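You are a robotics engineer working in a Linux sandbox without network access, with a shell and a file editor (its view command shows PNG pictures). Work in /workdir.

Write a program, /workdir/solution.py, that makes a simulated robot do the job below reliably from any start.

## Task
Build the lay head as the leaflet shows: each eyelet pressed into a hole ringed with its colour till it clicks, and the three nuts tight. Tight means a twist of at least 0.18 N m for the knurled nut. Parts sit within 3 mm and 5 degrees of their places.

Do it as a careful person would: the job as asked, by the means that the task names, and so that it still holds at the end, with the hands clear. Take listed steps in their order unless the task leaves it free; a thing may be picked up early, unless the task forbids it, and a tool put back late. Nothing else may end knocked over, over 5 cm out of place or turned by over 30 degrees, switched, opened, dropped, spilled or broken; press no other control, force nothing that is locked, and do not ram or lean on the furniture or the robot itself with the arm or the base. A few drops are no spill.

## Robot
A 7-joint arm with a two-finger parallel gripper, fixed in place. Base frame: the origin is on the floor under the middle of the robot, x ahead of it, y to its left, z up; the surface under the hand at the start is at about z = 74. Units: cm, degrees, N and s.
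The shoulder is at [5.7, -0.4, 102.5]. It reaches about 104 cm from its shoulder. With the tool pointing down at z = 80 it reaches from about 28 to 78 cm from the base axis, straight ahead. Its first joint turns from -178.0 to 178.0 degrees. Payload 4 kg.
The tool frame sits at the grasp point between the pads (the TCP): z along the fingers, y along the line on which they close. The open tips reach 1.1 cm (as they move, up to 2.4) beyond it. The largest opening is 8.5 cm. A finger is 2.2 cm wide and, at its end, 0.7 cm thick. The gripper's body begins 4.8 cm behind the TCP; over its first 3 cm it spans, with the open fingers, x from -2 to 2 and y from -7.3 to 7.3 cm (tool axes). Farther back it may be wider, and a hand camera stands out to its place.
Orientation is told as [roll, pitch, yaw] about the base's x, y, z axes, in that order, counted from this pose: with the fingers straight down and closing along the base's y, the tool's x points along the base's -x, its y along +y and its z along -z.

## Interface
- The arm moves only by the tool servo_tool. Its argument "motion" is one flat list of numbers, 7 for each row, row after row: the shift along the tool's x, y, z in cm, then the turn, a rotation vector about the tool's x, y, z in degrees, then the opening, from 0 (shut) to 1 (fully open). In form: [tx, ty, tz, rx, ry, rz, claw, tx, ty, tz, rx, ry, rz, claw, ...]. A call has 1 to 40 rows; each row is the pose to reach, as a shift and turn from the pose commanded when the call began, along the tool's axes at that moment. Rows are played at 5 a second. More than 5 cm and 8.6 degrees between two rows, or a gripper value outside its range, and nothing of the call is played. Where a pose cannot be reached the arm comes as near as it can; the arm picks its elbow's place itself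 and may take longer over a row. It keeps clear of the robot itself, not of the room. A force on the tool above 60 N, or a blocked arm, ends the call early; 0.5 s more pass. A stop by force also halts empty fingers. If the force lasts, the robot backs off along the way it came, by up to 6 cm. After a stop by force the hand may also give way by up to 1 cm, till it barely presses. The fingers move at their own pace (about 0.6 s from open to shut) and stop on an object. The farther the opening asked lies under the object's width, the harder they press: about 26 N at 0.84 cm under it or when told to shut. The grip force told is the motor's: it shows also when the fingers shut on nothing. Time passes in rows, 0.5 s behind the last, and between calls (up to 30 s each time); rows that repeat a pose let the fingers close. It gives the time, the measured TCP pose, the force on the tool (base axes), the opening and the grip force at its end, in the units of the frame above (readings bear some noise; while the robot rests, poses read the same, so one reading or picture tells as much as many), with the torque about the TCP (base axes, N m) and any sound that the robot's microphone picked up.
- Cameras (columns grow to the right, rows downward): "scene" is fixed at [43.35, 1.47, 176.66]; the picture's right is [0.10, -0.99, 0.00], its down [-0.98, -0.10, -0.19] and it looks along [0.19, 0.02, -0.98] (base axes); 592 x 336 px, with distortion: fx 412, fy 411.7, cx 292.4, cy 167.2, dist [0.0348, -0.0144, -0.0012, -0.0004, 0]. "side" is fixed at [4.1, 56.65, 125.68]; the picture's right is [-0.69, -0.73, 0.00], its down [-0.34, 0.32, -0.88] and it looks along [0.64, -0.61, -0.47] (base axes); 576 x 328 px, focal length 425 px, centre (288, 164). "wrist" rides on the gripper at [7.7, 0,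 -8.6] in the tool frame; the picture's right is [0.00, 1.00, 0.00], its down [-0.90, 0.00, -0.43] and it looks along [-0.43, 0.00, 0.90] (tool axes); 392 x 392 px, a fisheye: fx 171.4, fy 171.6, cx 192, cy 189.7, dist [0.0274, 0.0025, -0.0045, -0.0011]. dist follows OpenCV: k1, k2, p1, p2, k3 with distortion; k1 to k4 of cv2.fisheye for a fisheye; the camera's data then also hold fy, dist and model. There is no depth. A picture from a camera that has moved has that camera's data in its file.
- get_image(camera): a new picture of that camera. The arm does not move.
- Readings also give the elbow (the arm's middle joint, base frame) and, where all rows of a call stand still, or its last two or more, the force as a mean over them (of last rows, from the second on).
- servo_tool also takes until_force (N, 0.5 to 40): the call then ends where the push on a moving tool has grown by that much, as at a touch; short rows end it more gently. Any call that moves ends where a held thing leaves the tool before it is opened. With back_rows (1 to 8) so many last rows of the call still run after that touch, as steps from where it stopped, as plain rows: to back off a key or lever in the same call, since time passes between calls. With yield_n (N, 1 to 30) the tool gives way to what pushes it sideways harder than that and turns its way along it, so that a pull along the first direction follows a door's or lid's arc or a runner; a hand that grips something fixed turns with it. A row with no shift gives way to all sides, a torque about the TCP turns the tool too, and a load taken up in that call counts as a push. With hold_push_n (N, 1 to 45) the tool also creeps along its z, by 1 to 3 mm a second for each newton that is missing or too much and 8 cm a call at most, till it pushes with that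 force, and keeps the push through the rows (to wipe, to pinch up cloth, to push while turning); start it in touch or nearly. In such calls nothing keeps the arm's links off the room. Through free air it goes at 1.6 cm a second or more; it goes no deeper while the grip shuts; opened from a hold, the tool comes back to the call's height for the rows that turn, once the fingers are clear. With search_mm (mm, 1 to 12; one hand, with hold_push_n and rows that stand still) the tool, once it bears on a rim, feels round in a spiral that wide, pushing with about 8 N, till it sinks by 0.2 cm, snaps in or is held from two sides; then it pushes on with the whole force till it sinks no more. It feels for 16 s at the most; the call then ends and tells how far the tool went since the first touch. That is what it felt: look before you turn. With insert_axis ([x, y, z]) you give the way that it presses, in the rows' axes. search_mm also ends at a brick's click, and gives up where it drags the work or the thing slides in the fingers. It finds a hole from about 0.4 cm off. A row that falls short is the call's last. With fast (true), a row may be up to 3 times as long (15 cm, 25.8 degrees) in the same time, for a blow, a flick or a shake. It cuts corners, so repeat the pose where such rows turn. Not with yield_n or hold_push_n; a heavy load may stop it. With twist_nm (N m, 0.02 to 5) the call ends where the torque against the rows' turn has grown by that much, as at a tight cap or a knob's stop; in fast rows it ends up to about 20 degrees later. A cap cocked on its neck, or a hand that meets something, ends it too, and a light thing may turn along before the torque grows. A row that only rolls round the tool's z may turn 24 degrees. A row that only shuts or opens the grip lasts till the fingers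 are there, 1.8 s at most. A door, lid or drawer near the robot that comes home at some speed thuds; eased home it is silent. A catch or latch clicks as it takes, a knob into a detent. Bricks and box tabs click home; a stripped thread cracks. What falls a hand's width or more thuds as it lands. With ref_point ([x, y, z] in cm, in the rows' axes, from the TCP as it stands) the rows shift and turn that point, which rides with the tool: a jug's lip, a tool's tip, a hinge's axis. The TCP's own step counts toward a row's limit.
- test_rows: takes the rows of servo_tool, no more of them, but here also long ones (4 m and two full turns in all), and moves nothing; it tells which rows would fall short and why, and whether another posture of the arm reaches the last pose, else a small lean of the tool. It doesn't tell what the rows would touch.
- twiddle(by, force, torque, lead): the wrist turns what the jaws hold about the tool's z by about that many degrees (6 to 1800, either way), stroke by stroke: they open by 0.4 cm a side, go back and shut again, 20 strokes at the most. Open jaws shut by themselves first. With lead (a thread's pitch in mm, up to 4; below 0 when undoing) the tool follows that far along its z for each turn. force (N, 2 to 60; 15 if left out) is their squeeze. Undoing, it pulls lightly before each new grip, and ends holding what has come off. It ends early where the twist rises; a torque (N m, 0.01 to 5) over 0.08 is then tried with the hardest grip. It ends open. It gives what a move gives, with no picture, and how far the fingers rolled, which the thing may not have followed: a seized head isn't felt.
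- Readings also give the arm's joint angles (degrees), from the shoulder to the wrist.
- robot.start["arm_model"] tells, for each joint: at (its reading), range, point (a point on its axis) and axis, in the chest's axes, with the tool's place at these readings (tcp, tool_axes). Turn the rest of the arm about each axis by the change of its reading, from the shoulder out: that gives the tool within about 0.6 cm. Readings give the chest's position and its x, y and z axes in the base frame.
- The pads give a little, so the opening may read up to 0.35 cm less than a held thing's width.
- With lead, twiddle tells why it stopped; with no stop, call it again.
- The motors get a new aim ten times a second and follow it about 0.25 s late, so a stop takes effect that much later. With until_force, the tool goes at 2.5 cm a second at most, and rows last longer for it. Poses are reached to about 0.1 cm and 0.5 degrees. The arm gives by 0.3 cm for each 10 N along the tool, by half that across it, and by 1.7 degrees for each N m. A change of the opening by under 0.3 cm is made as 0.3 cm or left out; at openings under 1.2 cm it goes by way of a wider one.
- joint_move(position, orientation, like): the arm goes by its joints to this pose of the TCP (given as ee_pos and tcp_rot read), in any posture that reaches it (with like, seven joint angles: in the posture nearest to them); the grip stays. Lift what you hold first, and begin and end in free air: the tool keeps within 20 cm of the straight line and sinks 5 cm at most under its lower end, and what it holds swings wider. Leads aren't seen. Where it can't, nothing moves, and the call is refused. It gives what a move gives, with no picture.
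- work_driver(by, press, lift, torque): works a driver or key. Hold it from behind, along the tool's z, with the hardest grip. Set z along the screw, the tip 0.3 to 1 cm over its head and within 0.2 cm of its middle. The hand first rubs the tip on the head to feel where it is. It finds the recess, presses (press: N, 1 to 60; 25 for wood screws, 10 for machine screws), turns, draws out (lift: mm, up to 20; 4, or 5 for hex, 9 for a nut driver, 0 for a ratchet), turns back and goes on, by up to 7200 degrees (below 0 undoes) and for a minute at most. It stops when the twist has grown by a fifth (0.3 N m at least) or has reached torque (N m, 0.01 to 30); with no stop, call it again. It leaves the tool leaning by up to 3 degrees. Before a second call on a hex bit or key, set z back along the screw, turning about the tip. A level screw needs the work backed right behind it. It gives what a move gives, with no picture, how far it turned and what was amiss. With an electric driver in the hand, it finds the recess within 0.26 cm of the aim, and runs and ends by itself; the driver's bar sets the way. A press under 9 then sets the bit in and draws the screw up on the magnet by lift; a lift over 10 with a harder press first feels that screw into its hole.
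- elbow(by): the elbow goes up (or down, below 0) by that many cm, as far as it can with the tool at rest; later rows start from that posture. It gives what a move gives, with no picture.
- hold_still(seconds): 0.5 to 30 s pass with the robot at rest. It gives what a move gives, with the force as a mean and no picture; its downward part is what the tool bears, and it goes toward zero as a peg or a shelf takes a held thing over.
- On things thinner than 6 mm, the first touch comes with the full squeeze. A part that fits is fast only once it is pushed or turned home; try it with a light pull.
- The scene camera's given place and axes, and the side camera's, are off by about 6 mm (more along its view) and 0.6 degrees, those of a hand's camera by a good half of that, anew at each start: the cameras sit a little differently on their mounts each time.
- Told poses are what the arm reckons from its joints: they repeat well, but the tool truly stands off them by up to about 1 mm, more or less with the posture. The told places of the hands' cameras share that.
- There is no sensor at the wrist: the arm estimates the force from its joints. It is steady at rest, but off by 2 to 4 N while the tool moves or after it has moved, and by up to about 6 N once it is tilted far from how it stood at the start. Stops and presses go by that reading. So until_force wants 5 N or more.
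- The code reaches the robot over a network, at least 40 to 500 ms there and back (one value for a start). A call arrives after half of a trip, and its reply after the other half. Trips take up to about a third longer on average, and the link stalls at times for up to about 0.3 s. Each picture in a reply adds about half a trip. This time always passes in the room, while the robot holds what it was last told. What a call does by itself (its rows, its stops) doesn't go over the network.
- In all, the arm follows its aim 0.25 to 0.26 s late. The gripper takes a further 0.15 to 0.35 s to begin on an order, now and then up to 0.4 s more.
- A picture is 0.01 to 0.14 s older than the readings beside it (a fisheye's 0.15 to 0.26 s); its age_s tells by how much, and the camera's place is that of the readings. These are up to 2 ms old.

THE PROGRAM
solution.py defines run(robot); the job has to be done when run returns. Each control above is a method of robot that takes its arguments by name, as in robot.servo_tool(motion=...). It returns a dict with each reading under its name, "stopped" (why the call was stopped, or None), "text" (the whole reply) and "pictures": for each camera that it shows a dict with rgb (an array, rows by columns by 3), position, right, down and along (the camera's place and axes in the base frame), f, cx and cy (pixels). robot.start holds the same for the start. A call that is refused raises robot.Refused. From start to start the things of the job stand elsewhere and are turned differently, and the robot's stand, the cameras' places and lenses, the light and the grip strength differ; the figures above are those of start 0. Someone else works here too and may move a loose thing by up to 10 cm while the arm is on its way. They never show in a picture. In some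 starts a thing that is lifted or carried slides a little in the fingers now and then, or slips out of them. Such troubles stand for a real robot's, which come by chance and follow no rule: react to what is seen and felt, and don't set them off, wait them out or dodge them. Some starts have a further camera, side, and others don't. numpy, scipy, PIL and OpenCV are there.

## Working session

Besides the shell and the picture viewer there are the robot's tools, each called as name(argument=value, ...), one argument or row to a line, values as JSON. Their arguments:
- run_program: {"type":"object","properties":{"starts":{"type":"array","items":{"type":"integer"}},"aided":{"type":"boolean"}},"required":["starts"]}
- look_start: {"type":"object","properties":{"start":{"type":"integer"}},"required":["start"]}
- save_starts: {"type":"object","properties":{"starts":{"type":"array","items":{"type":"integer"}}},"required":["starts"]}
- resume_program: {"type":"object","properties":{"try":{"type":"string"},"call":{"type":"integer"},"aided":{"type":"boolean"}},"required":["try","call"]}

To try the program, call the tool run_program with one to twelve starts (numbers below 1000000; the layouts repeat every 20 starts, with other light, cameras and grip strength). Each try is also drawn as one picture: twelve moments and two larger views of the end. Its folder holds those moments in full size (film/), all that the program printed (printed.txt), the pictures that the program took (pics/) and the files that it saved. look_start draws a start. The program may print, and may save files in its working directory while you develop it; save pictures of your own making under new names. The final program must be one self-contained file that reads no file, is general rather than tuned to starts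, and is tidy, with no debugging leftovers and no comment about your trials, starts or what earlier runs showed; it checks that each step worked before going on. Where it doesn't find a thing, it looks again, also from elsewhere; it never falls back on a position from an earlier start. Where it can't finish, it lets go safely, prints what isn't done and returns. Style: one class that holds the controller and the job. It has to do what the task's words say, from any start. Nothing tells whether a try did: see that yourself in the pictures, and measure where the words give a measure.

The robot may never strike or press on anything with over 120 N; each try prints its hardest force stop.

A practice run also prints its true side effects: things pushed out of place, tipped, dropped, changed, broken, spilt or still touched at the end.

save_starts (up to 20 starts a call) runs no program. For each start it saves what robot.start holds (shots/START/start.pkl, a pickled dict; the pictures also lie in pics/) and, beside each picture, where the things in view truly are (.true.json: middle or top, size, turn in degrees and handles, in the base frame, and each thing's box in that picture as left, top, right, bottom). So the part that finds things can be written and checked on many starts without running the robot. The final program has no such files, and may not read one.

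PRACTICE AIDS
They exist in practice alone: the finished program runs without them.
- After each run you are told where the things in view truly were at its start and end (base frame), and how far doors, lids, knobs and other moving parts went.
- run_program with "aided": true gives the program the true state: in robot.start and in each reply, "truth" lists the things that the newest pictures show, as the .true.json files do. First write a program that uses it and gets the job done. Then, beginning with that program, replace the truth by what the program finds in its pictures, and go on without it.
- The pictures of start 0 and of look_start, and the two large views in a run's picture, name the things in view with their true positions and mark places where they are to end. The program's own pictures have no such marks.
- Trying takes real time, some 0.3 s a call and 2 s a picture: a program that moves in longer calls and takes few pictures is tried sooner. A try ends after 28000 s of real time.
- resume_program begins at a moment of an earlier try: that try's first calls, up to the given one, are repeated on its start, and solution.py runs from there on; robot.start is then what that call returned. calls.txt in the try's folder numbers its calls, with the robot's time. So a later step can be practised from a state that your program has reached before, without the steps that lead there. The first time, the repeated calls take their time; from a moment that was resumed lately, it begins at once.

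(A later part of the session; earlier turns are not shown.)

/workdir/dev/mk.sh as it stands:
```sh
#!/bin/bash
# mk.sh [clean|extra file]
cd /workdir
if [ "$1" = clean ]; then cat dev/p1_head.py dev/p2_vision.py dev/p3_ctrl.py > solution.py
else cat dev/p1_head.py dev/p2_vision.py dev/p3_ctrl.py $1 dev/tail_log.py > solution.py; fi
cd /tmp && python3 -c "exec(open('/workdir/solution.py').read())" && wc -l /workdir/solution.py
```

```bash
cd /workdir; cat dev/p2_vision.py
```

```text
# ---------------------------------------------------------------- pictures

def make_view(picture, tool, gap, mount):
    """A colour-balanced wrist picture with its gradients and the pose it was taken from."""
    image = picture["rgb"].astype(np.float32)
    pixels = image[20:200, 40:-40].reshape(-1, 3)
    high, low = pixels.max(1), pixels.min(1)
    dull = pixels[(high - low < 0.3 * high) & (high > 35) & (high < 200)]
    if len(dull) > 500:
        image *= (TABLE_COLOUR / np.median(dull, 0)).astype(np.float32)
    smooth = cv2.GaussianBlur(image, (0, 0), 0.6)
    view = SimpleNamespace(image=image, tool=tool, gap=gap, dist=np.array(picture["dist"]),
                           focal=np.array([picture["f"], picture["fy"]]),
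                           centre=np.array([picture["cx"], picture["cy"]]),
                           gradient=[cv2.Scharr(smooth, -1, *d, scale=1 / 32) for d in ((1, 0), (0, 1))])
    set_mount(view, mount)
    return view


def set_mount(view, mount):
    """Places the lens; mount is its shift and turn from the nominal place, in the tool frame."""
    view.eye = apply(view.tool, LENS + mount[:3])
    view.axes = LENS_AXES @ turn(mount[3:]).T @ view.tool[1].T


def project(view, points):
    local = (np.asarray(points, float) - view.eye) @ view.axes.T
    across = np.hypot(local[..., 0], local[..., 1]) + 1e-9
    angle = np.arctan2(across, local[..., 2])
    bent = angle * np.polyval([*view.dist[::-1], 1.0], np.minimum(angle, 1.4) ** 2)
    return local[..., :2] * (bent / across)[..., None] * view.focal + view.centre


def sample(image, pixels):
    grid = pixels.reshape(-1, pixels.shape[-2], 2).astype(np.float32)
    values = cv2.remap(image, grid, None, cv2.INTER_CUBIC, borderMode=cv2.BORDER_REPLICATE)
    return values.reshape(*pixels.shape[:-1], -1)


def in_sight(view, points):
    """Which points lie within the picture and are not hidden by the hand."""
    ray = points - view.eye
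    seen = ray @ view.axes[2] > 0.5 * np.linalg.norm(ray, axis=-1)
    eye, ray = relative(view.tool, view.eye), ray @ view.tool[1] + 1e-9
    for side in ([1, 1, 1], [1, -1, 1]):
        for box in hand_boxes(view.gap) * side:
            first, second = (box[0] - eye) / ray, (box[1] - eye) / ray
            enter, leave = np.minimum(first, second).max(-1), np.maximum(first, second).min(-1)
            seen &= (enter > leave) | (enter > 1) | (leave < 0)
    return seen


def colour_at(view, points):
    """The median colour at those of the points that are in sight."""
    seen = in_sight(view, points)
    if seen.sum() < 3:
        return np.full(3, np.nan)
    return np.median(sample(view.image, project(view, points[seen])), 0)


def ring_colour(view, centre, radius):
    return colour_at(view, centre + polar(radius, np.arange(0, 360, 15)))


def is_yellow(colour):
    red, green, blue = np.moveaxis(colour, -1, 0)
    return (red > 1.3 * blue) & (green > 1.2 * blue) & (red > 70)


def is_blue(colour):
    red, green, blue = np.moveaxis(colour, -1, 0)
    return (blue > 1.35 * red) & (blue > 1.12 * green)


def has_colour(view, kind, pose):
    """Whether the colours on a part's top and in its bore are those of its kind; glare may bleach the top."""
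    part = PARTS[kind]
    top, bore = (colour_at(view, apply(pose, polar(radius, np.arange(0, 360, 15))))
                 for radius in ((part.radius + part.bore) / 2, 0.55 * part.bore))
    if kind == "nut":
        return is_yellow(top) and bore[1] < 0.7 * top[1]
    if kind == "carrier":
        return is_blue(top)
    if is_yellow(top) or is_blue(top + 15):
        return False
    if top[0] > 1.15 * top[1] + 5 or bore[0] > bore[1] + 17:
        return kind == "pink" and top[0] > 120
    return {"white": top[1] > 165 and bore[1] > 55, "black": top[1] < 155 and bore[1] < min(top[1], 80),
            "pink": False}.get(kind, top[1] > 60 and bore[1] < 0.8 * top[1])


def plan_view(view, z, step):
    """The picture as seen from above on the level z: (image, places, which are in sight)."""
    half = 1.25 * (view.eye[2] - z)
    axis = np.arange(-half, half, step)
    places = np.stack(np.meshgrid(view.eye[0] + axis, view.eye[1] + axis, [z], indexing="ij"), -1)[:, :, 0]
    seen = in_sight(view, places[::4, ::4]).repeat(4, 0).repeat(4, 1)[:len(axis), :len(axis)]
    return sample(view.image, project(view, places)), places, seen


def find_circles(view, radii, z, least=0.3):
    """The centres of concentric level circles at height z, the clearest first, with their scores."""
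    step = max(0.1, radii[0] / 22)
    image, places, seen = plan_view(view, z, step)
    pixel = (view.eye[2] - z) / view.focal[0] / step
    image = cv2.GaussianBlur(image, (0, 0), max(0.6 * pixel, 0.7))
    gx, gy = (cv2.Scharr(image, -1, *d, scale=max(pixel, 1) / 32) for d in ((0, 1), (1, 0)))
    weight = seen / ((gx * gx + gy * gy).sum(-1) + (1.5 * EDGE_STRENGTH) ** 2)
    field = [(gx * gx - gy * gy).sum(-1) * weight, 2 * (gx * gy).sum(-1) * weight]
    size = int(radii[0] / step) + 3
    x, y = np.mgrid[-size:size + 1, -size:size + 1]
    rings = sum(np.exp(-2 * (np.hypot(x, y) - radius / step) ** 2) for radius in radii)
    doubled = 2 * np.arctan2(y, x)
    score = sum(cv2.filter2D(part, -1, rings * wave(doubled) / rings.sum(), borderType=cv2.BORDER_CONSTANT)
                for part, wave in zip(field, (np.cos, np.sin)))
    peaks = (score >= cv2.dilate(score, np.ones((size, size)))) & (score > least) & seen
    order = np.argsort(-score[peaks])
    return list(zip(places[peaks][order], score[peaks][order]))


# ---------------------------------------------------------------- edge models
# A model maps the lens's place to (edges, solids). An edge point is a row: place, tangent, outward
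# normal, the colour weights of a signal that rises outwards (zero: any change of colour), and a
# group. Glare and blur shift the edges of a group alike. Group RIDGE is the middle of a painted line.
# A solid is an upright cylinder (x, y, bottom, top, radius) that may hide edges.

RIDGE, OUTLINE, BORE, SIDE, BRIGHT, DARK = range(6)


def circle(centre, radius, group=OUTLINE, signal=(0, 0, 0), angles=None):
    if angles is None:
        angles = np.linspace(0, 360, int(np.clip(32 * radius, 20, 160)), endpoint=False)
    outward = polar(1.0, angles)
    return np.hstack([centre + radius * outward, polar(1.0, angles + 90), outward,
                      np.tile([*signal, group], (len(angles), 1))])


def line(start, end, outward, count, group=OUTLINE):
    along = (end - start) / np.linalg.norm(end - start)
    return np.hstack([np.linspace(start, end, count), np.tile([*along, *outward, 0, 0, 0, group], (count, 1))])


def part_model(kind, eye):
    """The edges of a loose part, for a lens at eye in the part's frame."""
    part = PARTS[kind]
    edges = [circle(0 * UP, part.radius), circle(0 * UP, part.bore, BORE)]
    solids = [(0, 0, -part.head, 0, part.radius), (0, 0, -part.height, -part.head, part.stem)]
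    if kind == "carrier":
        for _, angle in STUDS:
            hole, side = polar(STUD_CIRCLE, angle, -part.head), polar(1.0, angle + 90)
            edges += [circle(hole, 0.43, BORE), circle(hole, ARM_HALF_WIDTH, angles=angle + np.linspace(-90, 90, 13))]
            edges += [line(polar(3.0, angle, -part.head) + s * ARM_HALF_WIDTH * side,
                           hole + s * ARM_HALF_WIDTH * side, s * side, 12) for s in (-1, 1)]
        return np.vstack(edges), solids
    if kind == "die":
        return np.vstack(edges), solids
    edges.append(circle(-part.head * UP, part.radius, SIDE))
    distance = np.hypot(*eye[:2])
    if distance > 2 * part.radius:
        for sign in (-1, 1):
            side = polar(1.0, np.degrees(np.arctan2(eye[1], eye[0]) + sign * np.arccos(part.radius / distance)))
            edges.append(line(part.radius * side, part.radius * side - part.head * UP, side,
                              2 + int(2 * part.head), SIDE))
    return np.vstack(edges), solids


def plate_model(eye, eyelets, solids):
    """The plate's rim and painted rings, and the heads of the eyelets (kind, seat) that are in."""
    rim = circle(0 * UP, PLATE_RADIUS, OUTLINE, -YELLOWNESS)
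    edges = [rim[((eye - rim[:, :3]) * rim[:, 6:9]).sum(1) < 0.5]]
    for hole, radius in zip(HOLES, RING_RADII):
        centre = polar(*hole)
        kind = next((kind for kind, seat in eyelets if level_distance(seat[0], centre) < 0.5), None)
        if kind is None:
            edges.append(circle(centre, radius, RIDGE, YELLOWNESS))
            continue
        part, group = PARTS[kind], DARK if kind == "black" else BRIGHT
        top = circle(centre + part.head * UP, part.radius, group, YELLOWNESS)
        behind = eye + (top[:, :3] - eye) * eye[2] / (eye[2] - part.head)
        edges += [circle(centre, radius + RING_HALF_WIDTH, group, YELLOWNESS),
                  top[level_distance(behind, centre) > radius + RING_HALF_WIDTH + 0.05]]
        solids = solids + [(*centre[:2], 0, part.head, part.radius + 0.15)]
    return np.vstack(edges), solids


def hidden(points, eye, solids):
    """Which points have one of the solids between them and the eye."""
    x, y, bottom, top, radius = np.array(solids, float).T[:, :, None]
    ray = eye - points + 1e-9
    low, high = (bottom + 0.03 - points[:, 2]) / ray[:, 2], (top - 0.03 - points[:, 2]) / ray[:, 2]
    enter, leave = np.maximum(np.minimum(low, high), 0), np.minimum(np.maximum(low, high), 1)
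    dx, dy = points[:, 0] - x, points[:, 1] - y
    nearest = np.clip(-(dx * ray[:, 0] + dy * ray[:, 1]) / (ray[:, :2] ** 2).sum(1), enter, leave)
    return ((enter < leave) & (np.hypot(dx + nearest * ray[:, 0], dy + nearest * ray[:, 1]) < radius - 0.03)).any(0)


def visible_edges(view, model, pose):
    """The model's edge points in sight, with their pixels and their normals in the picture."""
    eye = relative(pose, view.eye)
    edges, solids = model(eye)
    edges = edges[~hidden(edges[:, :3], eye, solids) & in_sight(view, apply(pose, edges[:, :3]))]
    pixels, along, outward = (project(view, apply(pose, edges[:, :3] + 0.01 * shift))
                              for shift in (0, edges[:, 3:6], edges[:, 6:9]))
    normals = (along - pixels)[:, ::-1] * [1, -1]
    normals *= np.where(((outward - pixels) * normals).sum(1) < 0, -1, 1)[:, None]
    return edges, pixels, normals / (np.linalg.norm(normals, axis=1, keepdims=True) + 1e-12)


def edge_response(view, edges, normals, pixels):
    """How strongly the picture changes across each edge point, at a row of pixels for each."""
    def change(places):
        return sum(sample(view.gradient[i], places) * normals[:, i, None, None] for i in (0, 1))

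    ridge, signal = edges[:, 12, None, None] == RIDGE, edges[:, None, 9:12]
    beside = 1.5 * ridge * normals[:, None]
    across = change(pixels + beside)
    if ridge.any():
        across = np.where(ridge, (across - change(pixels - beside)) / 2, across)
    return np.where(signal.any(-1), (across * signal).sum(-1), np.linalg.norm(across, axis=-1))


def match_edges(view, edges, pixels, normals, span):
    """The nearest clear edge across each point: its offset in pixels, and whether there is one."""
    offsets = np.arange(-span - 0.25, span + 0.26, 0.25)
    response = edge_response(view, edges, normals, pixels[:, None] + offsets[:, None] * normals[:, None])
    before, middle, after = response[:, :-2], response[:, 1:-1], response[:, 2:]
    peaks = (middle >= before) & (middle > after) & (middle > EDGE_STRENGTH)
    merit = peaks * np.sqrt(np.abs(middle)) * np.exp(-(offsets[1:-1] / span) ** 2)
    best = np.arange(len(edges)), merit.argmax(1)
    fraction = 0.5 * (before - after)[best] / np.minimum((before - 2 * middle + after)[best], -1e-6)
    return offsets[1:-1][best[1]] + 0.25 * np.clip(fraction, -1, 1), peaks[best]


def best_shift(view, edges, pixels, normals, search):
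    """The shift of the edge points, by up to so many pixels, that suits the picture best, and its score."""
    shifts = np.mgrid[-search:search + 0.1:0.7, -search:search + 0.1:0.7].reshape(2, -1).T
    response = edge_response(view, edges, normals, pixels[:, None] + shifts)
    score = np.sqrt(np.clip(response, 0, 8 * EDGE_STRENGTH)).mean(0)
    return shifts[score.argmax()], score.max()


def misses(match, pose):
    """How many pixels each matched edge point lies off its edge."""
    return ((project(match.view, apply(pose, match.edges[:, :3])) - match.targets) * match.normals).sum(1)


def miss_slopes(match, pose):
    """How the misses change with the model's shift, with its turn and with the swell of each group."""
    points = apply(pose, match.edges[:, :3])
    moved = project(match.view, points + 0.001 * np.eye(3)[:, None]) - project(match.view, points)
    shift = 1000 * (moved * match.normals).sum(-1).T
    return np.hstack([shift, np.radians(np.cross(points - pose[0], shift)), match.edges[:, 12:] == np.arange(6)])


def fit_edges(views, model, pose, freedom, search=0):
    """Moves a model onto the pictures' edges; freedom is how far (x, y, z, three turns) may plausibly go.

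    With search, it first looks that many pixels around. The result holds the pose and, as quality,
    the share of the visible edge points that lie on an edge.
    """
    spread = np.r_[freedom, np.full(6, 0.25)]
    free, state = spread > 0, np.zeros(len(spread))

    def posed():
        return pose[0] + state[:3], turn(state[3:6]) @ pose[1]

    def swell(edges):
        return state[6 + edges[:, 12].astype(int)]

    def pair_up(view, span):
        edges, pixels, normals = visible_edges(view, model, posed())
        if len(edges) < 15:
            return None
        if span > 2:
            found, targets = np.full(len(edges), True), pixels + best_shift(view, edges, pixels, normals, search)[0]
        else:
            pixels = pixels + swell(edges)[:, None] * normals
            offsets, found = match_edges(view, edges, pixels, normals, span)
            targets = pixels + offsets[:, None] * normals
        return SimpleNamespace(view=view, edges=edges[found], normals=normals[found], targets=targets[found], found=found)

    for span in [6.0] * bool(search) + [2.0, 1.5, 1.25, 1.0]:
        matches = [pair_up(view, span) for view in views]
        if not all(matches):
            return SimpleNamespace(pose=pose, quality=0.0)
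        miss = np.concatenate([misses(match, posed()) + swell(match.edges) for match in matches])
        slopes = np.vstack([miss_slopes(match, posed()) for match in matches])[:, free]
        step, prior = np.zeros(free.sum()), spread[free] ** -2.0
        for _ in range(6):
            weighted = slopes.T / ((0.3 * span + 0.2) ** 2 + (miss + slopes @ step) ** 2)
            step = -np.linalg.solve(weighted @ slopes + np.diag(prior), weighted @ miss + prior * state[free])
        state[free] += step
    for match in matches:
        match.targets -= swell(match.edges)[:, None] * match.normals
    return SimpleNamespace(pose=posed(), quality=np.mean([match.found.mean() for match in matches]), matches=matches)


def fit_part(views, kind, pose, freedom, search=0):
    return fit_edges(views, lambda eye: part_model(kind, eye), pose, freedom, search)


def fit_in_fingers(view, kind, pose):
    """The fit of a held part, which may have slid down from where it was."""
    view = SimpleNamespace(**{**vars(view), "gap": FULL_GAP})
    fits = [fit_part([view], kind, (pose[0] - slide * UP, pose[1]), (0.03, 0.03, 0.2, 0, 0, 0))
            for slide in np.arange(-0.2, PARTS[kind].grip, 0.2)]
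    return max(fits, key=lambda fit: fit.quality - 0.1 * abs(fit.pose[0][2] - pose[0][2]))


def carrier_heading(view, top):
    """Which way the carrier's arms point, and how much of them shows blue there."""
    angles = np.arange(-60, 60, 2.0)
    spokes = np.array([polar(r, angles + a + side, -PARTS["carrier"].head)
                       for _, a in STUDS for r in (4.0, 5.2) for side in (-8, 0, 8)]).swapaxes(0, 1)
    blue = is_blue(sample(view.image, project(view, top + spokes))).mean(1)
    mean = np.angle((blue * np.exp(3j * np.radians(angles))).sum(), deg=True) / 3
    return mean, blue.max() - blue.min()


def find_parts(view, kind, z):
    """The fits of all upright parts of a kind whose top is at about z."""
    part, fits = PARTS[kind], []
    for top, _ in find_circles(view, (part.radius, part.bore), z)[:30]:
        if not has_colour(view, kind, (top, np.eye(3))):
            continue
        yaw, arms = carrier_heading(view, top) if kind == "carrier" else (0, 1)
        if arms > 0.5:
            freedom = (1, 1, 0.05, 0, 0, 5 * (kind == "carrier"))
            fits.append(fit_part([view], kind, (top, turn([0, 0, yaw])), freedom, search=2))
    return [fit for fit in fits if fit.quality > 0.75]


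def find_stored_parts(view, table):
    """The parts of all kinds in a picture; where two claim one spot, a far larger or else the clearer one wins."""
    items = [SimpleNamespace(kind=kind, pose=fit.pose, quality=fit.quality, sightings=1)
             for kind, part in PARTS.items() for fit in find_parts(view, kind, table + part.stored)]
    rays = [item.pose[0] - view.eye for item in items]
    spots = [(ray / np.linalg.norm(ray), PARTS[item.kind].radius / np.linalg.norm(ray), item.quality)
             for item, ray in zip(items, rays)]
    return [item for item, (ray, size, quality) in zip(items, spots)
            if not any(np.linalg.norm(other_ray - ray) < other_size
                       and (other_size > 1.4 * size or other_size > size / 1.4 and other_quality > quality)
                       for other_ray, other_size, other_quality in spots)]


def find_plate(view, z):
    """Rough poses of the plate, from its yellow disc and the pattern of its holes."""
    poses = []
    for centre, _ in find_circles(view, (PLATE_RADIUS,), z, least=0.15)[:3]:
        if is_yellow(ring_colour(view, centre, PLATE_RADIUS - 0.5)):
            angles = np.arange(-60, 60, 1.0)
            spots = np.array([polar(radius, angles + angle) + offset for radius, angle in HOLES
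                              for offset in polar(1.1, np.arange(0, 360, 45))]
                             + [polar(radius, angles + angle) for radius, angle in HOLES] * 4).swapaxes(0, 1)
            colours = sample(view.image, project(view, centre + spots))
            other = (~is_yellow(colours) & in_sight(view, centre + spots)).mean(1)
            best = angles[np.convolve(np.tile(other, 3), np.hanning(11), "same")[120:240].argmax()]
            poses += [(centre, turn([0, 0, (best + step + 60) % 120 - 60])) for step in (0, 40, 80)]
    return poses


def adjust_mount(fits, plate):
    """The camera mount and plate pose that suit all the fits together, and the typical miss in pixels."""
    matches = [match for fit in fits for match in fit.matches]

    def posed(values):
        return plate[0] + [*values[6:8], 0], turn([0, 0, values[8]]) @ plate[1]

    def errors(values):
        for match in matches:
            set_mount(match.view, values[:6])
        return np.concatenate([misses(match, posed(values)) for match in matches])

    best = least_squares(lambda values: np.r_[errors(values), 0.5 * values[:6]], np.zeros(9),
                         loss="soft_l1", f_scale=0.3).x
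    return best[:6], posed(best), np.median(np.abs(errors(best)))


def ring_kinds(views, plate):
    """The colours of the painted rings, told against the yellow round them: three black, three pink."""
    red, green, _ = np.transpose([
        np.nanmean([ring_colour(view, centre, radius) - ring_colour(view, centre, radius + 0.45) for view in views], 0)
        for centre, radius in zip((apply(plate, polar(*hole)) for hole in HOLES), RING_RADII)])
    black = np.argsort(red)[:3]
    pink = [index for index in np.argsort(green - 0.5 * red) if index not in black][:3]
    return ["black" if index in black else "pink" if index in pink else "white" for index in range(len(HOLES))]
```

```bash
cd /workdir; cat dev/p3_ctrl.py | head -290
```

```text
# ---------------------------------------------------------------- the controller and the job

class LayHeadBuilder:
    """Takes the arm through the leaflet's steps and checks each by sight, touch or sound."""

    def __init__(self, robot):
        self.robot = robot
        self.sounds = ""
        self.read(robot.start)
        self.aim, self.stance = self.tool, stance_of(self.tool, 0)
        self.opening = FULL_GAP
        self.mount = np.zeros(6)
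        self.table = TABLE_LEVEL
        self.plate = None
        self.colours = []                              # of the rings, hole by hole
        self.fitted = []                               # (kind, seat in the plate's frame)
        self.stock = []                                # the loose parts seen: kind, pose, quality
        self.held = None

    # ------------------------------------------------------------ moving

    def read(self, reply):
        self.reply, self.gap = reply, reply["finger_gap"]
        rotation = Rotation.from_euler("xyz", reply["tcp_rot"], degrees=True).as_matrix() @ FINGERS_DOWN
        self.tool = np.array(reply["ee_pos"], float), rotation
        self.sounds += str(reply.get("heard") or "")

    def resync(self, turned=0.0):
        """Takes the measured pose for the commanded one, after a call that moved the arm by itself."""
        self.aim, self.stance = self.tool, stance_of(self.tool, self.stance[3] + turned)

    def move(self, *path, gap=None, step=4.0, rest=0, **options):
        """Moves through stances on straight lines. Returns whether a force ended the move."""
        self.opening = self.opening if gap is None else min(gap, FULL_GAP)
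        stances = [self.stance]
        for goal in path:
            change = goal - stances[-1]
            count = int(np.ceil(max(np.linalg.norm(change[:3]) / step, np.linalg.norm(change[3:]) / 7, 1)))
            stances += list(np.linspace(stances[-1], goal, count + 1)[1:])
        stances += stances[-1:] * rest
        for first in range(1, len(stances), 24):
            leg = stances[first:first + 24]
            rows = [[*relative(self.aim, stance[:3]),
                     *Rotation.from_matrix(self.aim[1].T @ hand_rotation(*stance[3:])).as_rotvec(degrees=True),
                     self.opening / FULL_GAP] for stance in leg]
            self.read(self.robot.servo_tool(motion=np.ravel(rows).tolist(), **options))
            stop = self.reply["stopped"] or ""
            if "row's line" in stop and "until_force" in options:
                along = leg[-1] - self.stance
                self.stance = self.stance + along * ((self.tool[0] - self.stance[:3]) @ along[:3]
                                                     / (along[:3] @ along[:3]))
                self.aim = pose_of(self.stance)
            elif stop or "hold_push_n" in options:
                self.resync()
            else:
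                self.stance, self.aim = leg[-1], pose_of(leg[-1])
            self.check_held()
            if stop:
                return True
        return False

    def check_held(self):
        if self.held and self.gap < self.held.gap - 0.3:
            self.held = None
            raise RuntimeError("the part slipped out of the fingers")

    def clear_level(self):
        """The height of the TCP at which the fingers and what they hold pass over the work."""
        below = 2.6
        if self.held:
            below = max(below, self.held.grasp[0][2] + PARTS[self.held.kind].height)
        return self.table + PLATE_HEIGHT + STUD_HEIGHT + 2.2 + below

    def travel(self, goal, gap=None):
        """Goes up, across and down to a stance."""
        level = self.clear_level()
        up, over = (within_reach(raised(stance, max(level - stance[2], 0))) for stance in (self.stance, goal))
        path = [up, up] * bool(up[2] > self.stance[2] + 0.3) + [over] + [over, goal] * bool(over[2] > goal[2])
        if self.move(*path, gap=gap, step=3.0 if self.held else 4.0, rest=1):
            raise RuntimeError("the way was blocked: " + self.reply["stopped"])

    def take_work_posture(self):
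        """Flips the wrist, high over the near edge of the table."""
        for place in ([44, 8, 106], [48, 0, 104], [44, -10, 108], [40, 20, 104], [40, -20, 104], [52, 4, 100]):
            try:
                self.read(self.robot.joint_move(position=place, orientation=[0, 0, 0], like=WORK_POSTURE))
            except self.robot.Refused:
                continue
            self.resync()
            return
        raise RuntimeError("the arm cannot take its working posture")

    # ------------------------------------------------------------ looking

    def look(self):
        """A picture from the hand at rest; the commanded pose is also drawn towards the measured one."""
        self.read(self.robot.hold_still(seconds=0.5))
        self.check_held()
        drift, twist = compose(inverse(self.aim), self.tool)
        if np.linalg.norm(drift) > 0.17 or Rotation.from_matrix(twist).magnitude() > np.radians(0.6):
            self.resync()
        drift = 0.25 * (self.tool[0] - self.aim[0])
        self.stance, self.aim = self.stance + np.r_[drift, 0, 0], (self.aim[0] + drift, self.aim[1])
        picture = self.robot.get_image(camera="wrist")["pictures"]["wrist"]
        return make_view(picture, self.tool, self.gap, self.mount)

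    def views_of_table(self, near):
        """Pictures from a fan of viewpoints over the table, beginning with those nearest to a point."""
        for radius, tilt, bearings in ((62, 12, range(-36, 37, 18)), (70, 24, range(-27, 28, 18)),
                                       (46, 0, range(-45, 46, 30)), (62, 12, (-54, 54))):
            for angle in sorted(bearings, key=lambda angle: abs(angle - bearing(near))):
                x, y, _ = SHOULDER + polar(radius, angle)
                self.travel(within_reach(np.array([x, y, self.table + 18, angle, tilt])),
                            gap=None if self.held else FULL_GAP)
                yield self.look()

    def solids(self):
        """What stands on the plate or hangs over it, as cylinders in the plate's frame."""
        solids = [(*polar(*stud)[:2], 0, STUD_HEIGHT, STUD_RADIUS + 0.2) for stud in STUDS]
        parts = [(kind, seat) for kind, seat in self.fitted if kind not in EYELETS]
        if self.held:
            parts.append((self.held.kind, compose(inverse(self.plate), self.held_pose())))
        for kind, pose in parts:
            solids += [(*top[:2], top[2] - height, top[2], radius + 0.15)
                       for top, radius, height in cylinders(kind, pose)]
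        return solids

    def fit_plate(self, view, pose, freedom=(0.5, 0.5, 0, 0, 0, 2), search=2):
        filled = [(kind, seat) for kind, seat in self.fitted if kind in EYELETS]
        solids = self.solids()
        return fit_edges([view], lambda eye: plate_model(eye, filled, solids), pose, freedom, search)

    def detect_plate(self, view, freedom=(1, 1, 0, 0, 0, 4)):
        """The best fit of the plate anywhere in a picture."""
        thirds = (0, 120, 240) if self.fitted else (0,)
        fits = [self.fit_plate(view, (centre, turn([0, 0, third]) @ rotation), freedom, search=3)
                for centre, rotation in find_plate(view, self.table + PLATE_HEIGHT) for third in thirds]
        return max(fits, key=lambda fit: fit.quality, default=SimpleNamespace(quality=0))

    def over_plate(self, height, yaw=0.0):
        return within_reach(np.array([*(self.plate[0] + height * UP), yaw, 0.0]))

    def search_plate(self, freedom=(1, 1, 0, 0, 0, 4)):
        """Looks over the table until the plate shows, and then again from right above it."""
        for view in self.views_of_table(self.plate[0] if self.plate else polar(60, 0)):
            rough = self.detect_plate(view, freedom)
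            if rough.quality > 0.3:
                self.plate = self.plate or rough.pose
                self.travel(within_reach(np.array([*rough.pose[0][:2] + [2, 0], self.table + 17, 0, 0])))
                fit = self.detect_plate(self.look(), freedom)
                if fit.quality > 0.7:
                    self.plate = (np.r_[fit.pose[0][:2], self.table + PLATE_HEIGHT], turn([0, 0, heading(fit.pose[1])]))
                    return
        raise RuntimeError("the lay plate is not to be seen")

    def measure_table(self):
        """Touches the middle of the plate with shut fingers."""
        yaw = wrapped(heading(self.plate[1]), 60)
        self.travel(self.over_plate(12, yaw), gap=0)
        touching = self.over_plate(tip_length(0), yaw)
        if self.move(raised(touching, 1.2), step=0.5, until_force=8) \
                or not self.move(raised(touching, -1.5), step=0.2, until_force=6):
            raise RuntimeError("the plate was not where it was seen")
        self.move(raised(self.stance, -0.3), rest=1)
        level = self.tool[0][2] - tip_length(0)
        self.table, self.plate[0][2] = level - PLATE_HEIGHT, level

    def calibrate(self):
        """Finds the camera's true mount from pictures of the plate all round, and reads the rings."""
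        views, fits = [], []
        for aside, height, yaw in ((0, 11.5, -100), (-6, 18, -50), (8, 11.5, 0), (-8, 11.5, 0),
                                   (6, 18, 50), (0, 11.5, 100)):
            self.travel(self.over_plate(height, yaw) + [0, aside, 0, 0, 0], gap=FULL_GAP)
            views.append(self.look())
        for freedom, search in (((1, 1, 0.5, 1, 1, 2), 9), ((0.1, 0.1, 0.1, 0.2, 0.2, 0.3), 0)):
            fits = [self.fit_plate(view, self.plate, freedom, search) for view in views]
            if min(fit.quality for fit in fits) < 0.7:
                raise RuntimeError("the plate did not stay in sight")
            mount, self.plate, error = adjust_mount(fits, self.plate)
        if error > 0.2:
            raise RuntimeError("the pictures of the plate disagree")
        self.mount = mount
        self.colours = ring_kinds(views, self.plate)

    def prepare(self):
        self.search_plate(freedom=(1, 1, 0.5, 1, 1, 4))
        self.measure_table()
        self.calibrate()
        for view in islice(self.views_of_table(polar(60, -90)), 5):
            self.notice(view)

    def track_plate(self, view):
        """Brings the plate's pose up to date. Returns how far the plate has moved."""
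        before = self.plate
        fit = self.fit_plate(view, self.plate)
        if fit.quality < 0.7:
            fit = self.detect_plate(view)
        if fit.quality > 0.7:
            self.plate = fit.pose
        else:
            self.search_plate()
        return level_distance(apply(before, polar(9, [0, 120, 240])), apply(self.plate, polar(9, [0, 120, 240]))).max()

    def notice(self, view):
        """Brings the stock up to date: what shows beside the plate is added, what fails to show is dropped."""
        seen = [item for item in find_stored_parts(view, self.table)
                if level_distance(on_level(view.eye, item.pose[0], self.plate[0][2]), self.plate[0]) > PLATE_RADIUS]
        for old in self.stock[:]:
            again = next((item for item in seen if same_part(item, old)), None)
            if again:
                again.sightings += old.sightings
            if again or (level_distance(old.pose[0], view.eye) < 0.6 * (view.eye[2] - old.pose[0][2])
                         and in_sight(view, old.pose[0] + polar(2.0, np.arange(0, 360, 45))).all()):
                self.forget(old)
        self.stock += seen

    def forget(self, item):
        self.stock = [other for other in self.stock if other is not item]

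    def find(self, kind):
        """A loose part of a kind: the surest and handiest that is known, else the first that shows."""
        views = self.views_of_table(self.tool[0])
        while not any(item.kind == kind for item in self.stock):
            view = next(views, None)
            if view is None:
                raise RuntimeError(f"no {kind} is to be seen")
            self.notice(view)
        return max((item for item in self.stock if item.kind == kind),
                   key=lambda item: min(item.sightings, 2) - 0.01 * level_distance(item.pose[0], SHOULDER))

    # ------------------------------------------------------------ planning grasps

    def obstacles(self, near, without=None):
        """Spheres that stand for the things round a point."""
        posts = [(apply(self.plate, polar(*stud, STUD_HEIGHT)), STUD_RADIUS, STUD_HEIGHT) for stud in STUDS]
        for kind, seat in self.fitted:
            posts += cylinders(kind, compose(self.plate, seat))
        for item in self.stock:
            if item is not without and item.sightings > 1:
                posts += cylinders(item.kind, item.pose)
        return np.vstack([[0, 0, 0, 0]] + [post(top, radius, height) for top, radius, height in posts
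                                           if 0.5 < level_distance(top, near) < 16])

    def best_stance(self, kind, grasp, top, yaws, rise, obstacles):
        """Of these yaws, the stance at a part's top with room for the fingers, in reach up to a rise above."""
        best, best_merit = None, -np.inf
        for yaw in yaws:
            stance = holding_stance(grasp, top, yaw)
            if reach(raised(stance, rise)) < (FULL_REACH if kind == "nut" else EASY_REACH):
                room = hand_clearance(pose_of(stance), 2 * PARTS[kind].radius + 1.2, obstacles)
                merit = min(room, 0.8) - 0.004 * abs(yaw - bearing(top))
                if room > 0.1 and merit > best_merit:
                    best, best_merit = stance, merit
        return best

    def placing_stance(self, kind, grasp, seat):
        top = apply(self.plate, seat[0])
        yaws = range(30 if kind == "nut" else -90, 91, 5)
        if kind == "carrier":
            yaws = [wrapped(heading(self.plate[1]) - grasp_angles(grasp)[1], 120) + third for third in (-120, 0, 120)]
            yaws = [yaw for yaw in yaws if abs(yaw) < 100]
        rise = STUD_HEIGHT + 0.7 + PARTS[kind].height - PARTS[kind].seat
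        obstacles = self.obstacles(top)
        if kind in ("nut", "die"):
            obstacles = obstacles[obstacles[:, 2] > top[2] - 1.0]
        return self.best_stance(kind, grasp, top, yaws, rise, np.vstack([[0, 0, 0, 0], obstacles]))

    def picking_stance(self, item, seat):
        """The least tilted stance in which a part can be both taken and fitted."""
        obstacles = self.obstacles(item.pose[0], without=item)
        yaws = range(-90, 91, 5)
        if item.kind == "carrier":
            yaws = wrapped(heading(item.pose[1]), 60) + np.array([-60, 0, 60])
        for tilt in range(0, 39, 2):
            stance = self.best_stance(item.kind, plan_grasp(item.kind, tilt), item.pose[0], yaws, 4, obstacles)
            if stance is not None:
                grasp = plan_grasp(item.kind, tilt, heading(item.pose[1]) - stance[3])
                if self.placing_stance(item.kind, grasp, seat) is not None:
                    return stance
        raise RuntimeError(f"there is no room to take the {item.kind}")

    # ------------------------------------------------------------ taking and placing

    def held_pose(self):
        return compose(self.tool, self.held.grasp)

    def track_held(self, view):
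        """Brings the held part's pose up to date, if it has slid in the fingers."""
        fit = fit_in_fingers(view, self.held.kind, self.held_pose())
```

```bash
cd /workdir; cat dev/p3_ctrl.py | tail -n +291; cat dev/tail_log.py; cat dev/lg.sh; cat dev/vt.py; cat dev/ed.py
```

```text
        if fit.quality > 0.65 and abs(fit.pose[0][2] - self.held_pose()[0][2]) > 0.14:
            self.held.grasp = compose(inverse(self.tool), fit.pose)
        return fit

    def spot(self, kind, seat):
        """Brings the open fingers high over a part that is still where it was seen. Returns it with the picture."""
        for _ in range(10):
            item = self.find(kind)
            stance = self.picking_stance(item, seat)
            self.travel(within_reach(raised(stance, max(self.clear_level() - stance[2], 5))),
                        gap=2 * PARTS[kind].radius + 1.2)
            view = self.look()
            self.notice(view)
            self.forget(item)
            again = next((new for new in self.stock if same_part(new, item)), None)
            if again:
                return again, view
        raise RuntimeError(f"no {kind} stays in place to be taken")

    def close_in(self, item, view, seat):
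        """Looks at a part again from close by. Returns the stance that takes it."""
        kind, stance = item.kind, self.picking_stance(item, seat)
        self.forget(item)
        self.move(within_reach(raised(stance, 6)), rest=1)
        if self.move(raised(stance, PARTS[kind].grip + 1.2), step=1.0, rest=1, until_force=10):
            raise RuntimeError(f"the fingers met something above the {kind}")
        close, turns = self.look(), (0, 0, 2 * (kind == "carrier"))
        both = fit_part([view, close], kind, item.pose, (0.5, 0.5, 0.5, *turns), search=3)
        if both.quality > 0.7 and abs(both.pose[0][2] - item.pose[0][2]) > 0.45:
            item.pose = both.pose
        fit = fit_part([close], kind, item.pose, (0.3, 0.3, 0, *turns), search=2)
        if fit.quality < 0.6:
            raise RuntimeError(f"the {kind} is not where it was seen")
        item.pose = fit.pose
        self.dbg(both.pose[0] - fit.pose[0], both.quality, fit.quality)
        return holding_stance(plan_grasp(kind, stance[4]), item.pose[0], stance[3])

    def dbg(self, *a):
        pass

    def take(self, kind, seat):
        part = PARTS[kind]
        item, view = self.spot(kind, seat)
        stance = self.close_in(item, view, seat)
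        self.move(raised(stance, part.grip + 0.6))
        self.move(stance, step=0.4, until_force=6)
        if self.tool[0][2] > stance[2] + 0.3:
            raise RuntimeError(f"the fingers met something beside the {kind}")
        self.move(self.stance, gap=0, rest=3)
        if abs(self.gap - 2 * part.radius) > 0.25:
            raise RuntimeError(f"the fingers did not shut on the {kind}")
        position, rotation = compose(inverse(self.tool), item.pose)
        self.held = SimpleNamespace(kind=kind, gap=self.gap, origin=item.pose, grasp=(
            position * [1, 0, 1], plan_grasp(kind, stance[4], heading(item.pose[1]) - stance[3])[1]))
        self.move(raised(self.stance, 2.5), step=0.6)

    def ease(self):
        """Stops pushing or pulling."""
        if abs(self.tool[0][2] - self.stance[2]) > 0.1:
            self.move(raised(self.stance, self.tool[0][2] - self.stance[2]))

    def release(self):
        """Opens the fingers a little and draws them up clear of the part."""
        part, self.held = PARTS[self.held.kind], None
        self.ease()
        self.move(self.stance, gap=2 * part.radius + 1.0, rest=2)
        self.move(raised(self.stance, part.grip + 1.0), step=1.0)

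    def height_over(self, seat):
        return self.held_pose()[0][2] - apply(self.plate, seat[0])[2]

    def line_up(self, seat):
        """Brings the held part to just above its hole or stud. Returns the stance that seats it."""
        kind = self.held.kind
        for _ in range(5):
            stance = self.placing_stance(kind, self.held.grasp, seat)
            if stance is None:
                raise RuntimeError(f"there is no room to fit the {kind}")
            self.travel(within_reach(raised(stance, self.clear_level() - stance[2])))
            for rise in (PARTS[kind].entry + 0.7, None):
                view = self.look()
                self.track_held(view)
                if self.track_plate(view) > 0.5:
                    break
                yaw = stance[3]
                if kind == "carrier":
                    yaw += wrapped(heading(self.plate[1]) - grasp_angles(self.held.grasp)[1] - yaw, 120)
                stance = holding_stance(self.held.grasp, apply(self.plate, seat[0]), yaw)
                if rise is None:
                    return stance
                self.move(within_reach(raised(stance, self.stance[2] - stance[2] - 1)))
                if self.move(raised(stance, rise), step=1.0, rest=1, until_force=10):
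                    break
        raise RuntimeError(f"the {kind} cannot be lined up")

    def lower(self, stance, seat, rest_on=0.0):
        """Lowers the held part until it bears. Returns how far above its seat that is."""
        self.move(raised(stance, PARTS[self.held.kind].entry + 0.4))
        self.move(raised(stance, PARTS[self.held.kind].entry - 0.4), step=0.15, until_force=7) \
            or self.move(raised(stance, rest_on - 0.5), step=0.3, until_force=7)
        return self.height_over(seat)

    def feel_in(self, seat):
        """Feels round with a part that bears on a rim. Returns how far above its seat it ends."""
        self.move(self.stance, rest=3, hold_push_n=9, search_mm=5, insert_axis=(-self.aim[1][2]).tolist())
        return self.height_over(seat)

    def insert(self, kind, seat, deep_enough):
        """Takes a part and lowers it into its hole or on its stud, to within deep_enough of its seat."""
        if not self.held:
            self.take(kind, seat)
        stance = self.line_up(seat)
        left = self.lower(stance, seat)
        if left > deep_enough:
            self.feel_in(seat)
            self.move(raised(self.stance, -self.height_over(seat) - 0.5), step=0.3, until_force=7)
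            left = self.height_over(seat)
        if left > deep_enough:
            raise RuntimeError(f"the {kind} stops {left:.1f} cm above its seat")

    # ------------------------------------------------------------ the steps

    def clicked(self):
        return self.sounds.rfind("snap") > self.sounds.rfind("pop")

    def push(self, force):
        """Presses straight down from a touch, by as much as the arm gives under that force."""
        self.move(raised(self.stance, -force / STIFFNESS), step=0.25, rest=2)

    def press_home(self, seat):
        """Presses on an eyelet with the shut fingers, ever harder, until it clicks."""
        for force in (36, 52):
            self.move(self.stance, gap=0, rest=2)
            self.move(raised(self.stance, -3), step=0.3, until_force=6)
            self.push(force)
            self.ease()
            if self.clicked():
                return
        raise RuntimeError("the eyelet did not click")

    def fit_eyelet(self, kind, seat):
        self.sounds = ""
        self.persist(self.insert, kind, seat, 0.35)
        self.push(20)
        self.release()
        if not self.clicked():
            self.press_home(seat)

    def fit_loose(self, kind, seat):
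        self.persist(self.insert, kind, seat, 0.6)
        self.release()

    def start_nut(self, kind, seat):
        """Sets a nut on its stud, gives it a third of a turn and tries it with a light pull."""
        if not self.held:
            self.take(kind, seat)
        entry = PARTS[kind].entry
        if abs(self.lower(self.line_up(seat), seat, rest_on=entry) - entry) > 0.4:
            raise RuntimeError("the nut does not rest on its stud")
        self.move(raised(self.stance, -0.3))
        self.move(self.stance + [0, 0, -0.05, -120, 0], rest=1)
        level = self.tool[0][2]
        self.move(raised(self.stance, 0.65), rest=2)
        if self.tool[0][2] > level + 0.17:
            raise RuntimeError("the nut did not catch its thread")
        self.ease()

    def bears_twist(self):
        """Whether the nut between the fingers stands up to a slow turn with the hardest grip."""
        self.move(self.stance * [1, 1, 1, 0, 0], gap=self.gap)
        self.move(self.stance, gap=0, rest=3)
        for torque in (NUT_TORQUE + 0.05, NUT_TORQUE - 0.05):
            if self.move(*[self.stance - [0, 0, 0, angle, 0] for angle in range(2, 31, 2)], twist_nm=torque):
                return True
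        return False

    def tighten_nut(self):
        """Runs a nut down, and makes sure with one slow turn that it bears the twist."""
        held, rolled = self.held, 0
        for _ in range(8):
            self.held, joint = None, self.reply["joint angles"][6]
            self.read(self.robot.twiddle(by=1800, force=15, torque=NUT_TORQUE, lead=NUT_PITCH))
            self.resync(turned=self.reply["joint angles"][6] - joint)
            rolled += self.reply["fingers rolled"]
            if (self.reply["stopped"] or rolled > 2200) and self.bears_twist():
                self.held = held
                self.release()
                return
        raise RuntimeError("the nut does not get tight")

    def fit_nut(self, kind, seat):
        self.persist(self.start_nut, kind, seat)
        self.tighten_nut()

    def steps(self):
        """The leaflet's steps in their order: (how, kind, seat in the plate's frame)."""
        steps = [(self.fit_eyelet, kind, hole) for kind in EYELETS
                 for hole, colour in zip(HOLES, self.colours) if colour == kind]
        steps += [(self.fit_loose, "spacer", stud) for stud in STUDS] + [(self.fit_loose, "carrier", (0, 0))]
        steps += [(self.fit_nut, "nut", stud) for stud in STUDS] + [(self.fit_loose, "die", (0, 0))]
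        return [(how, kind, (polar(*place, PARTS[kind].seat), np.eye(3))) for how, kind, place in steps]

    def persist(self, action, *arguments):
        """Does a step, and tries again with the hand drawn back when it goes wrong."""
        for tries_left in range(3, -1, -1):
            try:
                return action(*arguments)
            except RuntimeError as trouble:
                if not tries_left:
                    raise
                print(f"Trying again: {trouble}")
                self.draw_back()

    def draw_back(self):
        if not self.held:
            self.move(self.stance, gap=self.gap + 1.0, rest=2)
        self.move(within_reach(raised(self.stance, max(self.clear_level() - self.stance[2], 0))), step=1.5)

    def build(self):
        self.take_work_posture()
        self.persist(self.prepare)
        for how, kind, seat in self.steps():
            how(kind, seat)
            self.fitted.append((kind, seat))
        self.travel(self.over_plate(18) + [-4, 0, 0, 0, 0], gap=FULL_GAP)
        self.look()


def run(robot):
    LayHeadBuilder(robot).build()


# ---- dev logging
import pickle as _pk, time as _t, traceback as _tb
np.set_printoptions(suppress=True,precision=2,linewidth=250)
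_L=open('short.log','w'); _S=dict(n=0,depth=0,truth=None,b=None,calls=0)
def log(*a): print(' '*_S['depth'],*a,file=_L,flush=True)
_SKIP=('time_s','ee_pos','tcp_rot','ft_force','moment','finger_gap','finger_force','stopped','text','pictures','truth','elbow','chest position','chest axes','joint angles',"joints allow a turn about the tool's z of",'arm_model','mean force')
def _r(x):
    if isinstance(x,SimpleNamespace):
        if hasattr(x,'quality'): return f"fit({_r(getattr(x,'pose',None))},q={x.quality:.2f},n={getattr(x,'count',0)})"
        if hasattr(x,'image'): return 'view'
        return '{'+','.join(f'{k}={_r(v)}' for k,v in vars(x).items())+'}'
    if isinstance(x,tuple) and len(x)==2 and getattr(x[1],'shape',0)==(3,3): return f"P({np.round(x[0],2)},{Rotation.from_matrix(x[1]).as_rotvec(degrees=True).round(1)})"
    if isinstance(x,(list,tuple)): return '['+','.join(_r(v) for v in x[:14])+']'
    if callable(x): return x.__name__
    if isinstance(x,dict): return ''
    if isinstance(x,float): return f'{x:.2f}'
    return str(x)[:150]
class _Proxy:
    def __init__(s,r): s._r=r; s.start=r.start; s.Refused=r.Refused
    def __getattr__(s,name):
        f=getattr(s._r,name)
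        def g(**kw):
            try: l=f(**kw)
            except s.Refused as e: log('REFUSED',name,e); raise
            _S['calls']+=1; b=_S['b']
            if name=='get_image':
                p=dict(l['pictures'][kw['camera']]); p['png']=cv2.imencode('.png',p.pop('rgb'))[1]
                _pk.dump(dict(p,ee=b.tool[0],R=b.tool[1],gap=b.gap,mount=b.mount,truth=l.get('truth'),plate=b.plate,held=b.held and vars(b.held),fitted=b.fitted,table=b.table),open(f"v{_S['n']:03d}.pkl",'wb'))
                log(f"#{_S['calls']} PIC v{_S['n']:03d}"); _S['n']+=1; return l
            if name=='test_rows': log(l['text']); return l
            e=''
            if name=='servo_tool':
                e=np.array(l['ee_pos'])-apply(b.aim,kw['motion'][-7:-4])
            st=(l['stopped'] or '').replace('the force on the tool changed by as much as was asked; the commanded pose now lies on the row\'s line, as far along as the tool got','TOUCH')
            log(f"#{_S['calls']}",name[:5],l['time_s'],np.array(l['ee_pos']),l['tcp_rot'],'e',e,'F',l.get('mean force') or l['ft_force'],'Mz',l['moment'][2],'g',l['finger_gap'],l['finger_force'],'q',np.round(l['joint angles']).astype(int) if name!='hold_still' else '',{k:v for k,v in kw.items() if k not in('motion','seconds')} or '',st,{k:v for k,v in l.items() if k not in _SKIP and not k.startswith('stopped')} or '')
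            return l
        return g
def _wrap(name,f):
    def g(s,*a,**k):
        _S['b']=s; quiet=name in('fit_plate','track_held','detect_plate','height_over','track_plate','picking_stance','find')
        if not quiet: log('>',name,*[_r(x) for x in a],k or '')
        _S['depth']+=1
        try: out=f(s,*a,**k)
        except Exception as e:
            _S['depth']-=1; log('!',name,repr(e))
            if not isinstance(e,RuntimeError): log(_tb.format_exc())
            raise
        _S['depth']-=1
        if out is not None: log('<',name,_r(out))
        return out
    return g
for _n,_f in list(vars(LayHeadBuilder).items()):
    if callable(_f) and _n not in('__init__','read','resync','move','check_held','clear_level','look','solids','over_plate','held_pose','views_of_table','travel','obstacles','best_stance','placing_stance','steps','persist','build','clicked','forget'): setattr(LayHeadBuilder,_n,_wrap(_n,_f))
_run=run
def run(robot):
    try: _run(_Proxy(robot))
    except Exception as e: print('CRASH',repr(e)); log(_tb.format_exc())
    finally:
        b=_S['b']; log('END mount',b.mount,'plate',_r(b.plate),'table',b.table,b.colours,'cpu',_t.process_time())
#!/bin/bash
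# lg.sh rundir from-pattern occurrence nlines
L=$(ls -d /workdir/runs/$1*)/short.log
n=$(grep -n -- "$2" $L | sed -n "${3}p" | cut -d: -f1)
sed -n "$((n-${5:-0})),$((n+$4))p" $L | grep -v "hold_ " | sed 's/ q \[[^]]*\]//; s/stopped in row//; s/{.until_force.: \([0-9]*\)}/uf\1/; s/  */ /g; s/\[ /[/g; s/ \]/]/g' | cut -c1-${W:-210}
exec(open('/workdir/dev/p1_head.py').read()+open('/workdir/dev/p2_vision.py').read())
import pickle,time,glob,json,sys
np.set_printoptions(suppress=True,precision=2,linewidth=200)
def rundir(r):
    r=str(r).split('_'); return glob.glob(f'/workdir/runs/{int(r[0]):03d}_'+('start'+r[1] if len(r)>1 else '*'))[0]
def load(f,n=None,mount=None):
    if n is not None: f=f'{rundir(f)}/v{n:03d}.pkl'
    p=pickle.load(open(f,'rb'))
    if 'png' in p: p['rgb']=cv2.imdecode(p['png'],1)
    v=make_view(p,(p['ee'],p['R']),p['gap'],p.get('mount') if mount is None else mount); v.raw=p; return v
def draw(view,items,centre=None,half=100,sc=3,label=''):
    c=np.array([195,195.]) if centre is None else np.round(project(view,centre))
    im=cv2.getRectSubPix(np.clip(view.image,0,255).astype(np.uint8),(2*half+1,2*half+1),(float(c[0]),float(c[1])))
    im=cv2.resize(im,None,fx=sc,fy=sc,interpolation=cv2.INTER_CUBIC)
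    for model,pose in items:
        e,px,n=visible_edges(view,model,pose)
        if not len(e): continue
        o,f=match_edges(view,e,px,n,1.0)
        for q,ok in zip((px-c+half+0.5)*sc-0.5,f): cv2.circle(im,tuple(np.round(q).astype(int)),0 if sc<4 else 1,(0,255,0) if ok else (255,0,0),-1)
    cv2.putText(im,label,(3,12),0,0.4,(255,255,255),1); return im
def sheet(ims,cols,out='/tmp/a.png'):
    while len(ims)%cols: ims.append(ims[0]*0)
    cv2.imwrite(out,np.vstack([np.hstack(ims[i:i+cols]) for i in range(0,len(ims),cols)])[...,::-1])
pm=lambda k:(lambda eye:part_model(k,eye))
studs=[(*polar(*s)[:2],0,6.5,0.6) for s in STUDS]
if __name__=='__main__':
    # vt.py run cols n n n
    sheet([draw(load(sys.argv[1],int(n)),[],half=195,sc=1,label=n) for n in sys.argv[3:]],int(sys.argv[2]))
import re
class Src:
    def __init__(s,f): s.f='/workdir/dev/'+f; s.t=open(s.f).read()
    def __enter__(s): return s
    def __exit__(s,e,*a):
        if e is None: open(s.f,'w').write(s.t)
    def method(s,name,new):
        a=s.t.index(f'    def {name}('); m=re.search(r'\n(    def |    # ---|\ndef run)',s.t[a+5:]); b=a+5+m.start()+1
        s.t=s.t[:a]+(new.strip('\n')+'\n\n' if new.strip() else '')+s.t[b:]
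        s.t=s.t.replace('\n\n\n\ndef run','\n\n\ndef run')
    def func(s,name,new):
        a=s.t.index(f'\ndef {name}(')+1; m=re.search(r'\n(def |# ---|class )',s.t[a+4:]); b=a+4+m.start()+1 if m else len(s.t)
        s.t=s.t[:a]+(new.strip('\n')+('\n\n\n' if m else '\n') if new.strip() else '')+s.t[b:]
    def rep(s,a,b):
        assert s.t.count(a)==1,(s.t.count(a),a); s.t=s.t.replace(a,b)
```

```bash
cd /workdir; dev/mk.sh
```

```text
1179 /workdir/solution.py
```

run_program(
  starts=[13],
)

```text
start 13: the program ran to its end; ended at 1426 s after 619 calls; force stops 0; side effects: none; picture: runs/017_start13/film.png
truly, at the start (base frame, cm): lay plate middle [65.4, 2.9, 78.4], turned -100.0 degrees; die carrier middle [81.1, -19.9, 75.1], turned -76.0 degrees; closing die middle [71.2, -35.9, 75.4], turned -78.0 degrees; long spacer middle [62.0, -13.5, 77.3], turned -90.0 degrees; long spacer middle [62.0, -20.0, 77.3], turned -90.0 degrees; long spacer middle [62.0, -26.5, 77.3], turned -90.0 degrees; pink eyelet middle [58.5, 34.8, 75.6], turned -90.0 degrees; pink eyelet middle [64.1, 40.2, 75.6], turned -90.0 degrees; pink eyelet middle [58.5, 24.0, 75.6], turned -90.0 degrees; black eyelet middle [64.1, 29.4, 75.6], turned -90.0 degrees; white eyelet middle [69.7, 34.8, 75.6], turned -89.0 degrees; white eyelet middle [58.5, 40.2, 75.6], turned -90.0 degrees; black eyelet middle [69.7, 24.0, 75.6], turned -90.0 degrees; white eyelet middle [58.5, 29.4, 75.6], turned -90.0 degrees; white eyelet middle [64.1, 34.8, 75.6], turned -90.0 degrees; black eyelet middle [69.7, 40.2, 75.6], turned -90.0 degrees
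truly, at the end (base frame, cm): lay plate middle [65.4, 2.9, 78.4], turned -100.0 degrees; die carrier middle [66.9, 2.6, 82.3], turned -100.0 degrees; closing die middle [65.4, 2.8, 83.4], turned -44.0 degrees; long spacer middle [71.7, 1.7, 78.7], turned -74.0 degrees; long spacer middle [63.3, 8.9, 78.7], turned -58.0 degrees; long spacer middle [61.3, -2.0, 78.7], turned -67.0 degrees; pink eyelet middle [62.1, 3.5, 76.2], turned -95.0 degrees; pink eyelet middle [66.6, -0.4, 76.2], turned -125.0 degrees; pink eyelet middle [67.6, 5.4, 76.2], turned -110.0 degrees; black eyelet middle [71.3, 9.7, 76.2], turned -85.0 degrees; white eyelet middle [73.2, -1.7, 76.2], turned -178.0 degrees; white eyelet middle [59.7, 9.8, 76.2], turned -115.0 degrees; black eyelet middle [56.6, 4.5, 76.2], turned -105.0 degrees; white eyelet middle [74.3, 4.4, 76.2], turned -105.0 degrees; white eyelet middle [57.6, -1.6, 76.2], turned -120.0 degrees; black eyelet middle [68.5, -5.6, 76.2], turned -126.0 degrees
Trying again: the part slipped out of the fingers
```

```bash
cd /workdir; ls runs | tail -3; grep -n "^ *!" runs/017_start13/short.log; tail -2 runs/017_start13/short.log | cut -c1-400; cd dev; python3 st3.py 017
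```

```text
015_start9
016_start9
017_start13
906:   ! line_up RuntimeError('the part slipped out of the fingers')
907:  ! insert RuntimeError('the part slipped out of the fingers')
 #619 PIC v096
 END mount [ 0.44  0.   -0.21 -0.47 -0.   -0.4 ] plate P([65.49  2.75 76.25],[  0.    0.  -10.5]) table 74.05 ['pink', 'pink', 'pink', 'white', 'black', 'white', 'white', 'black', 'white', 'white', 'black', 'white'] cpu 38.672462996
017_start13 
```

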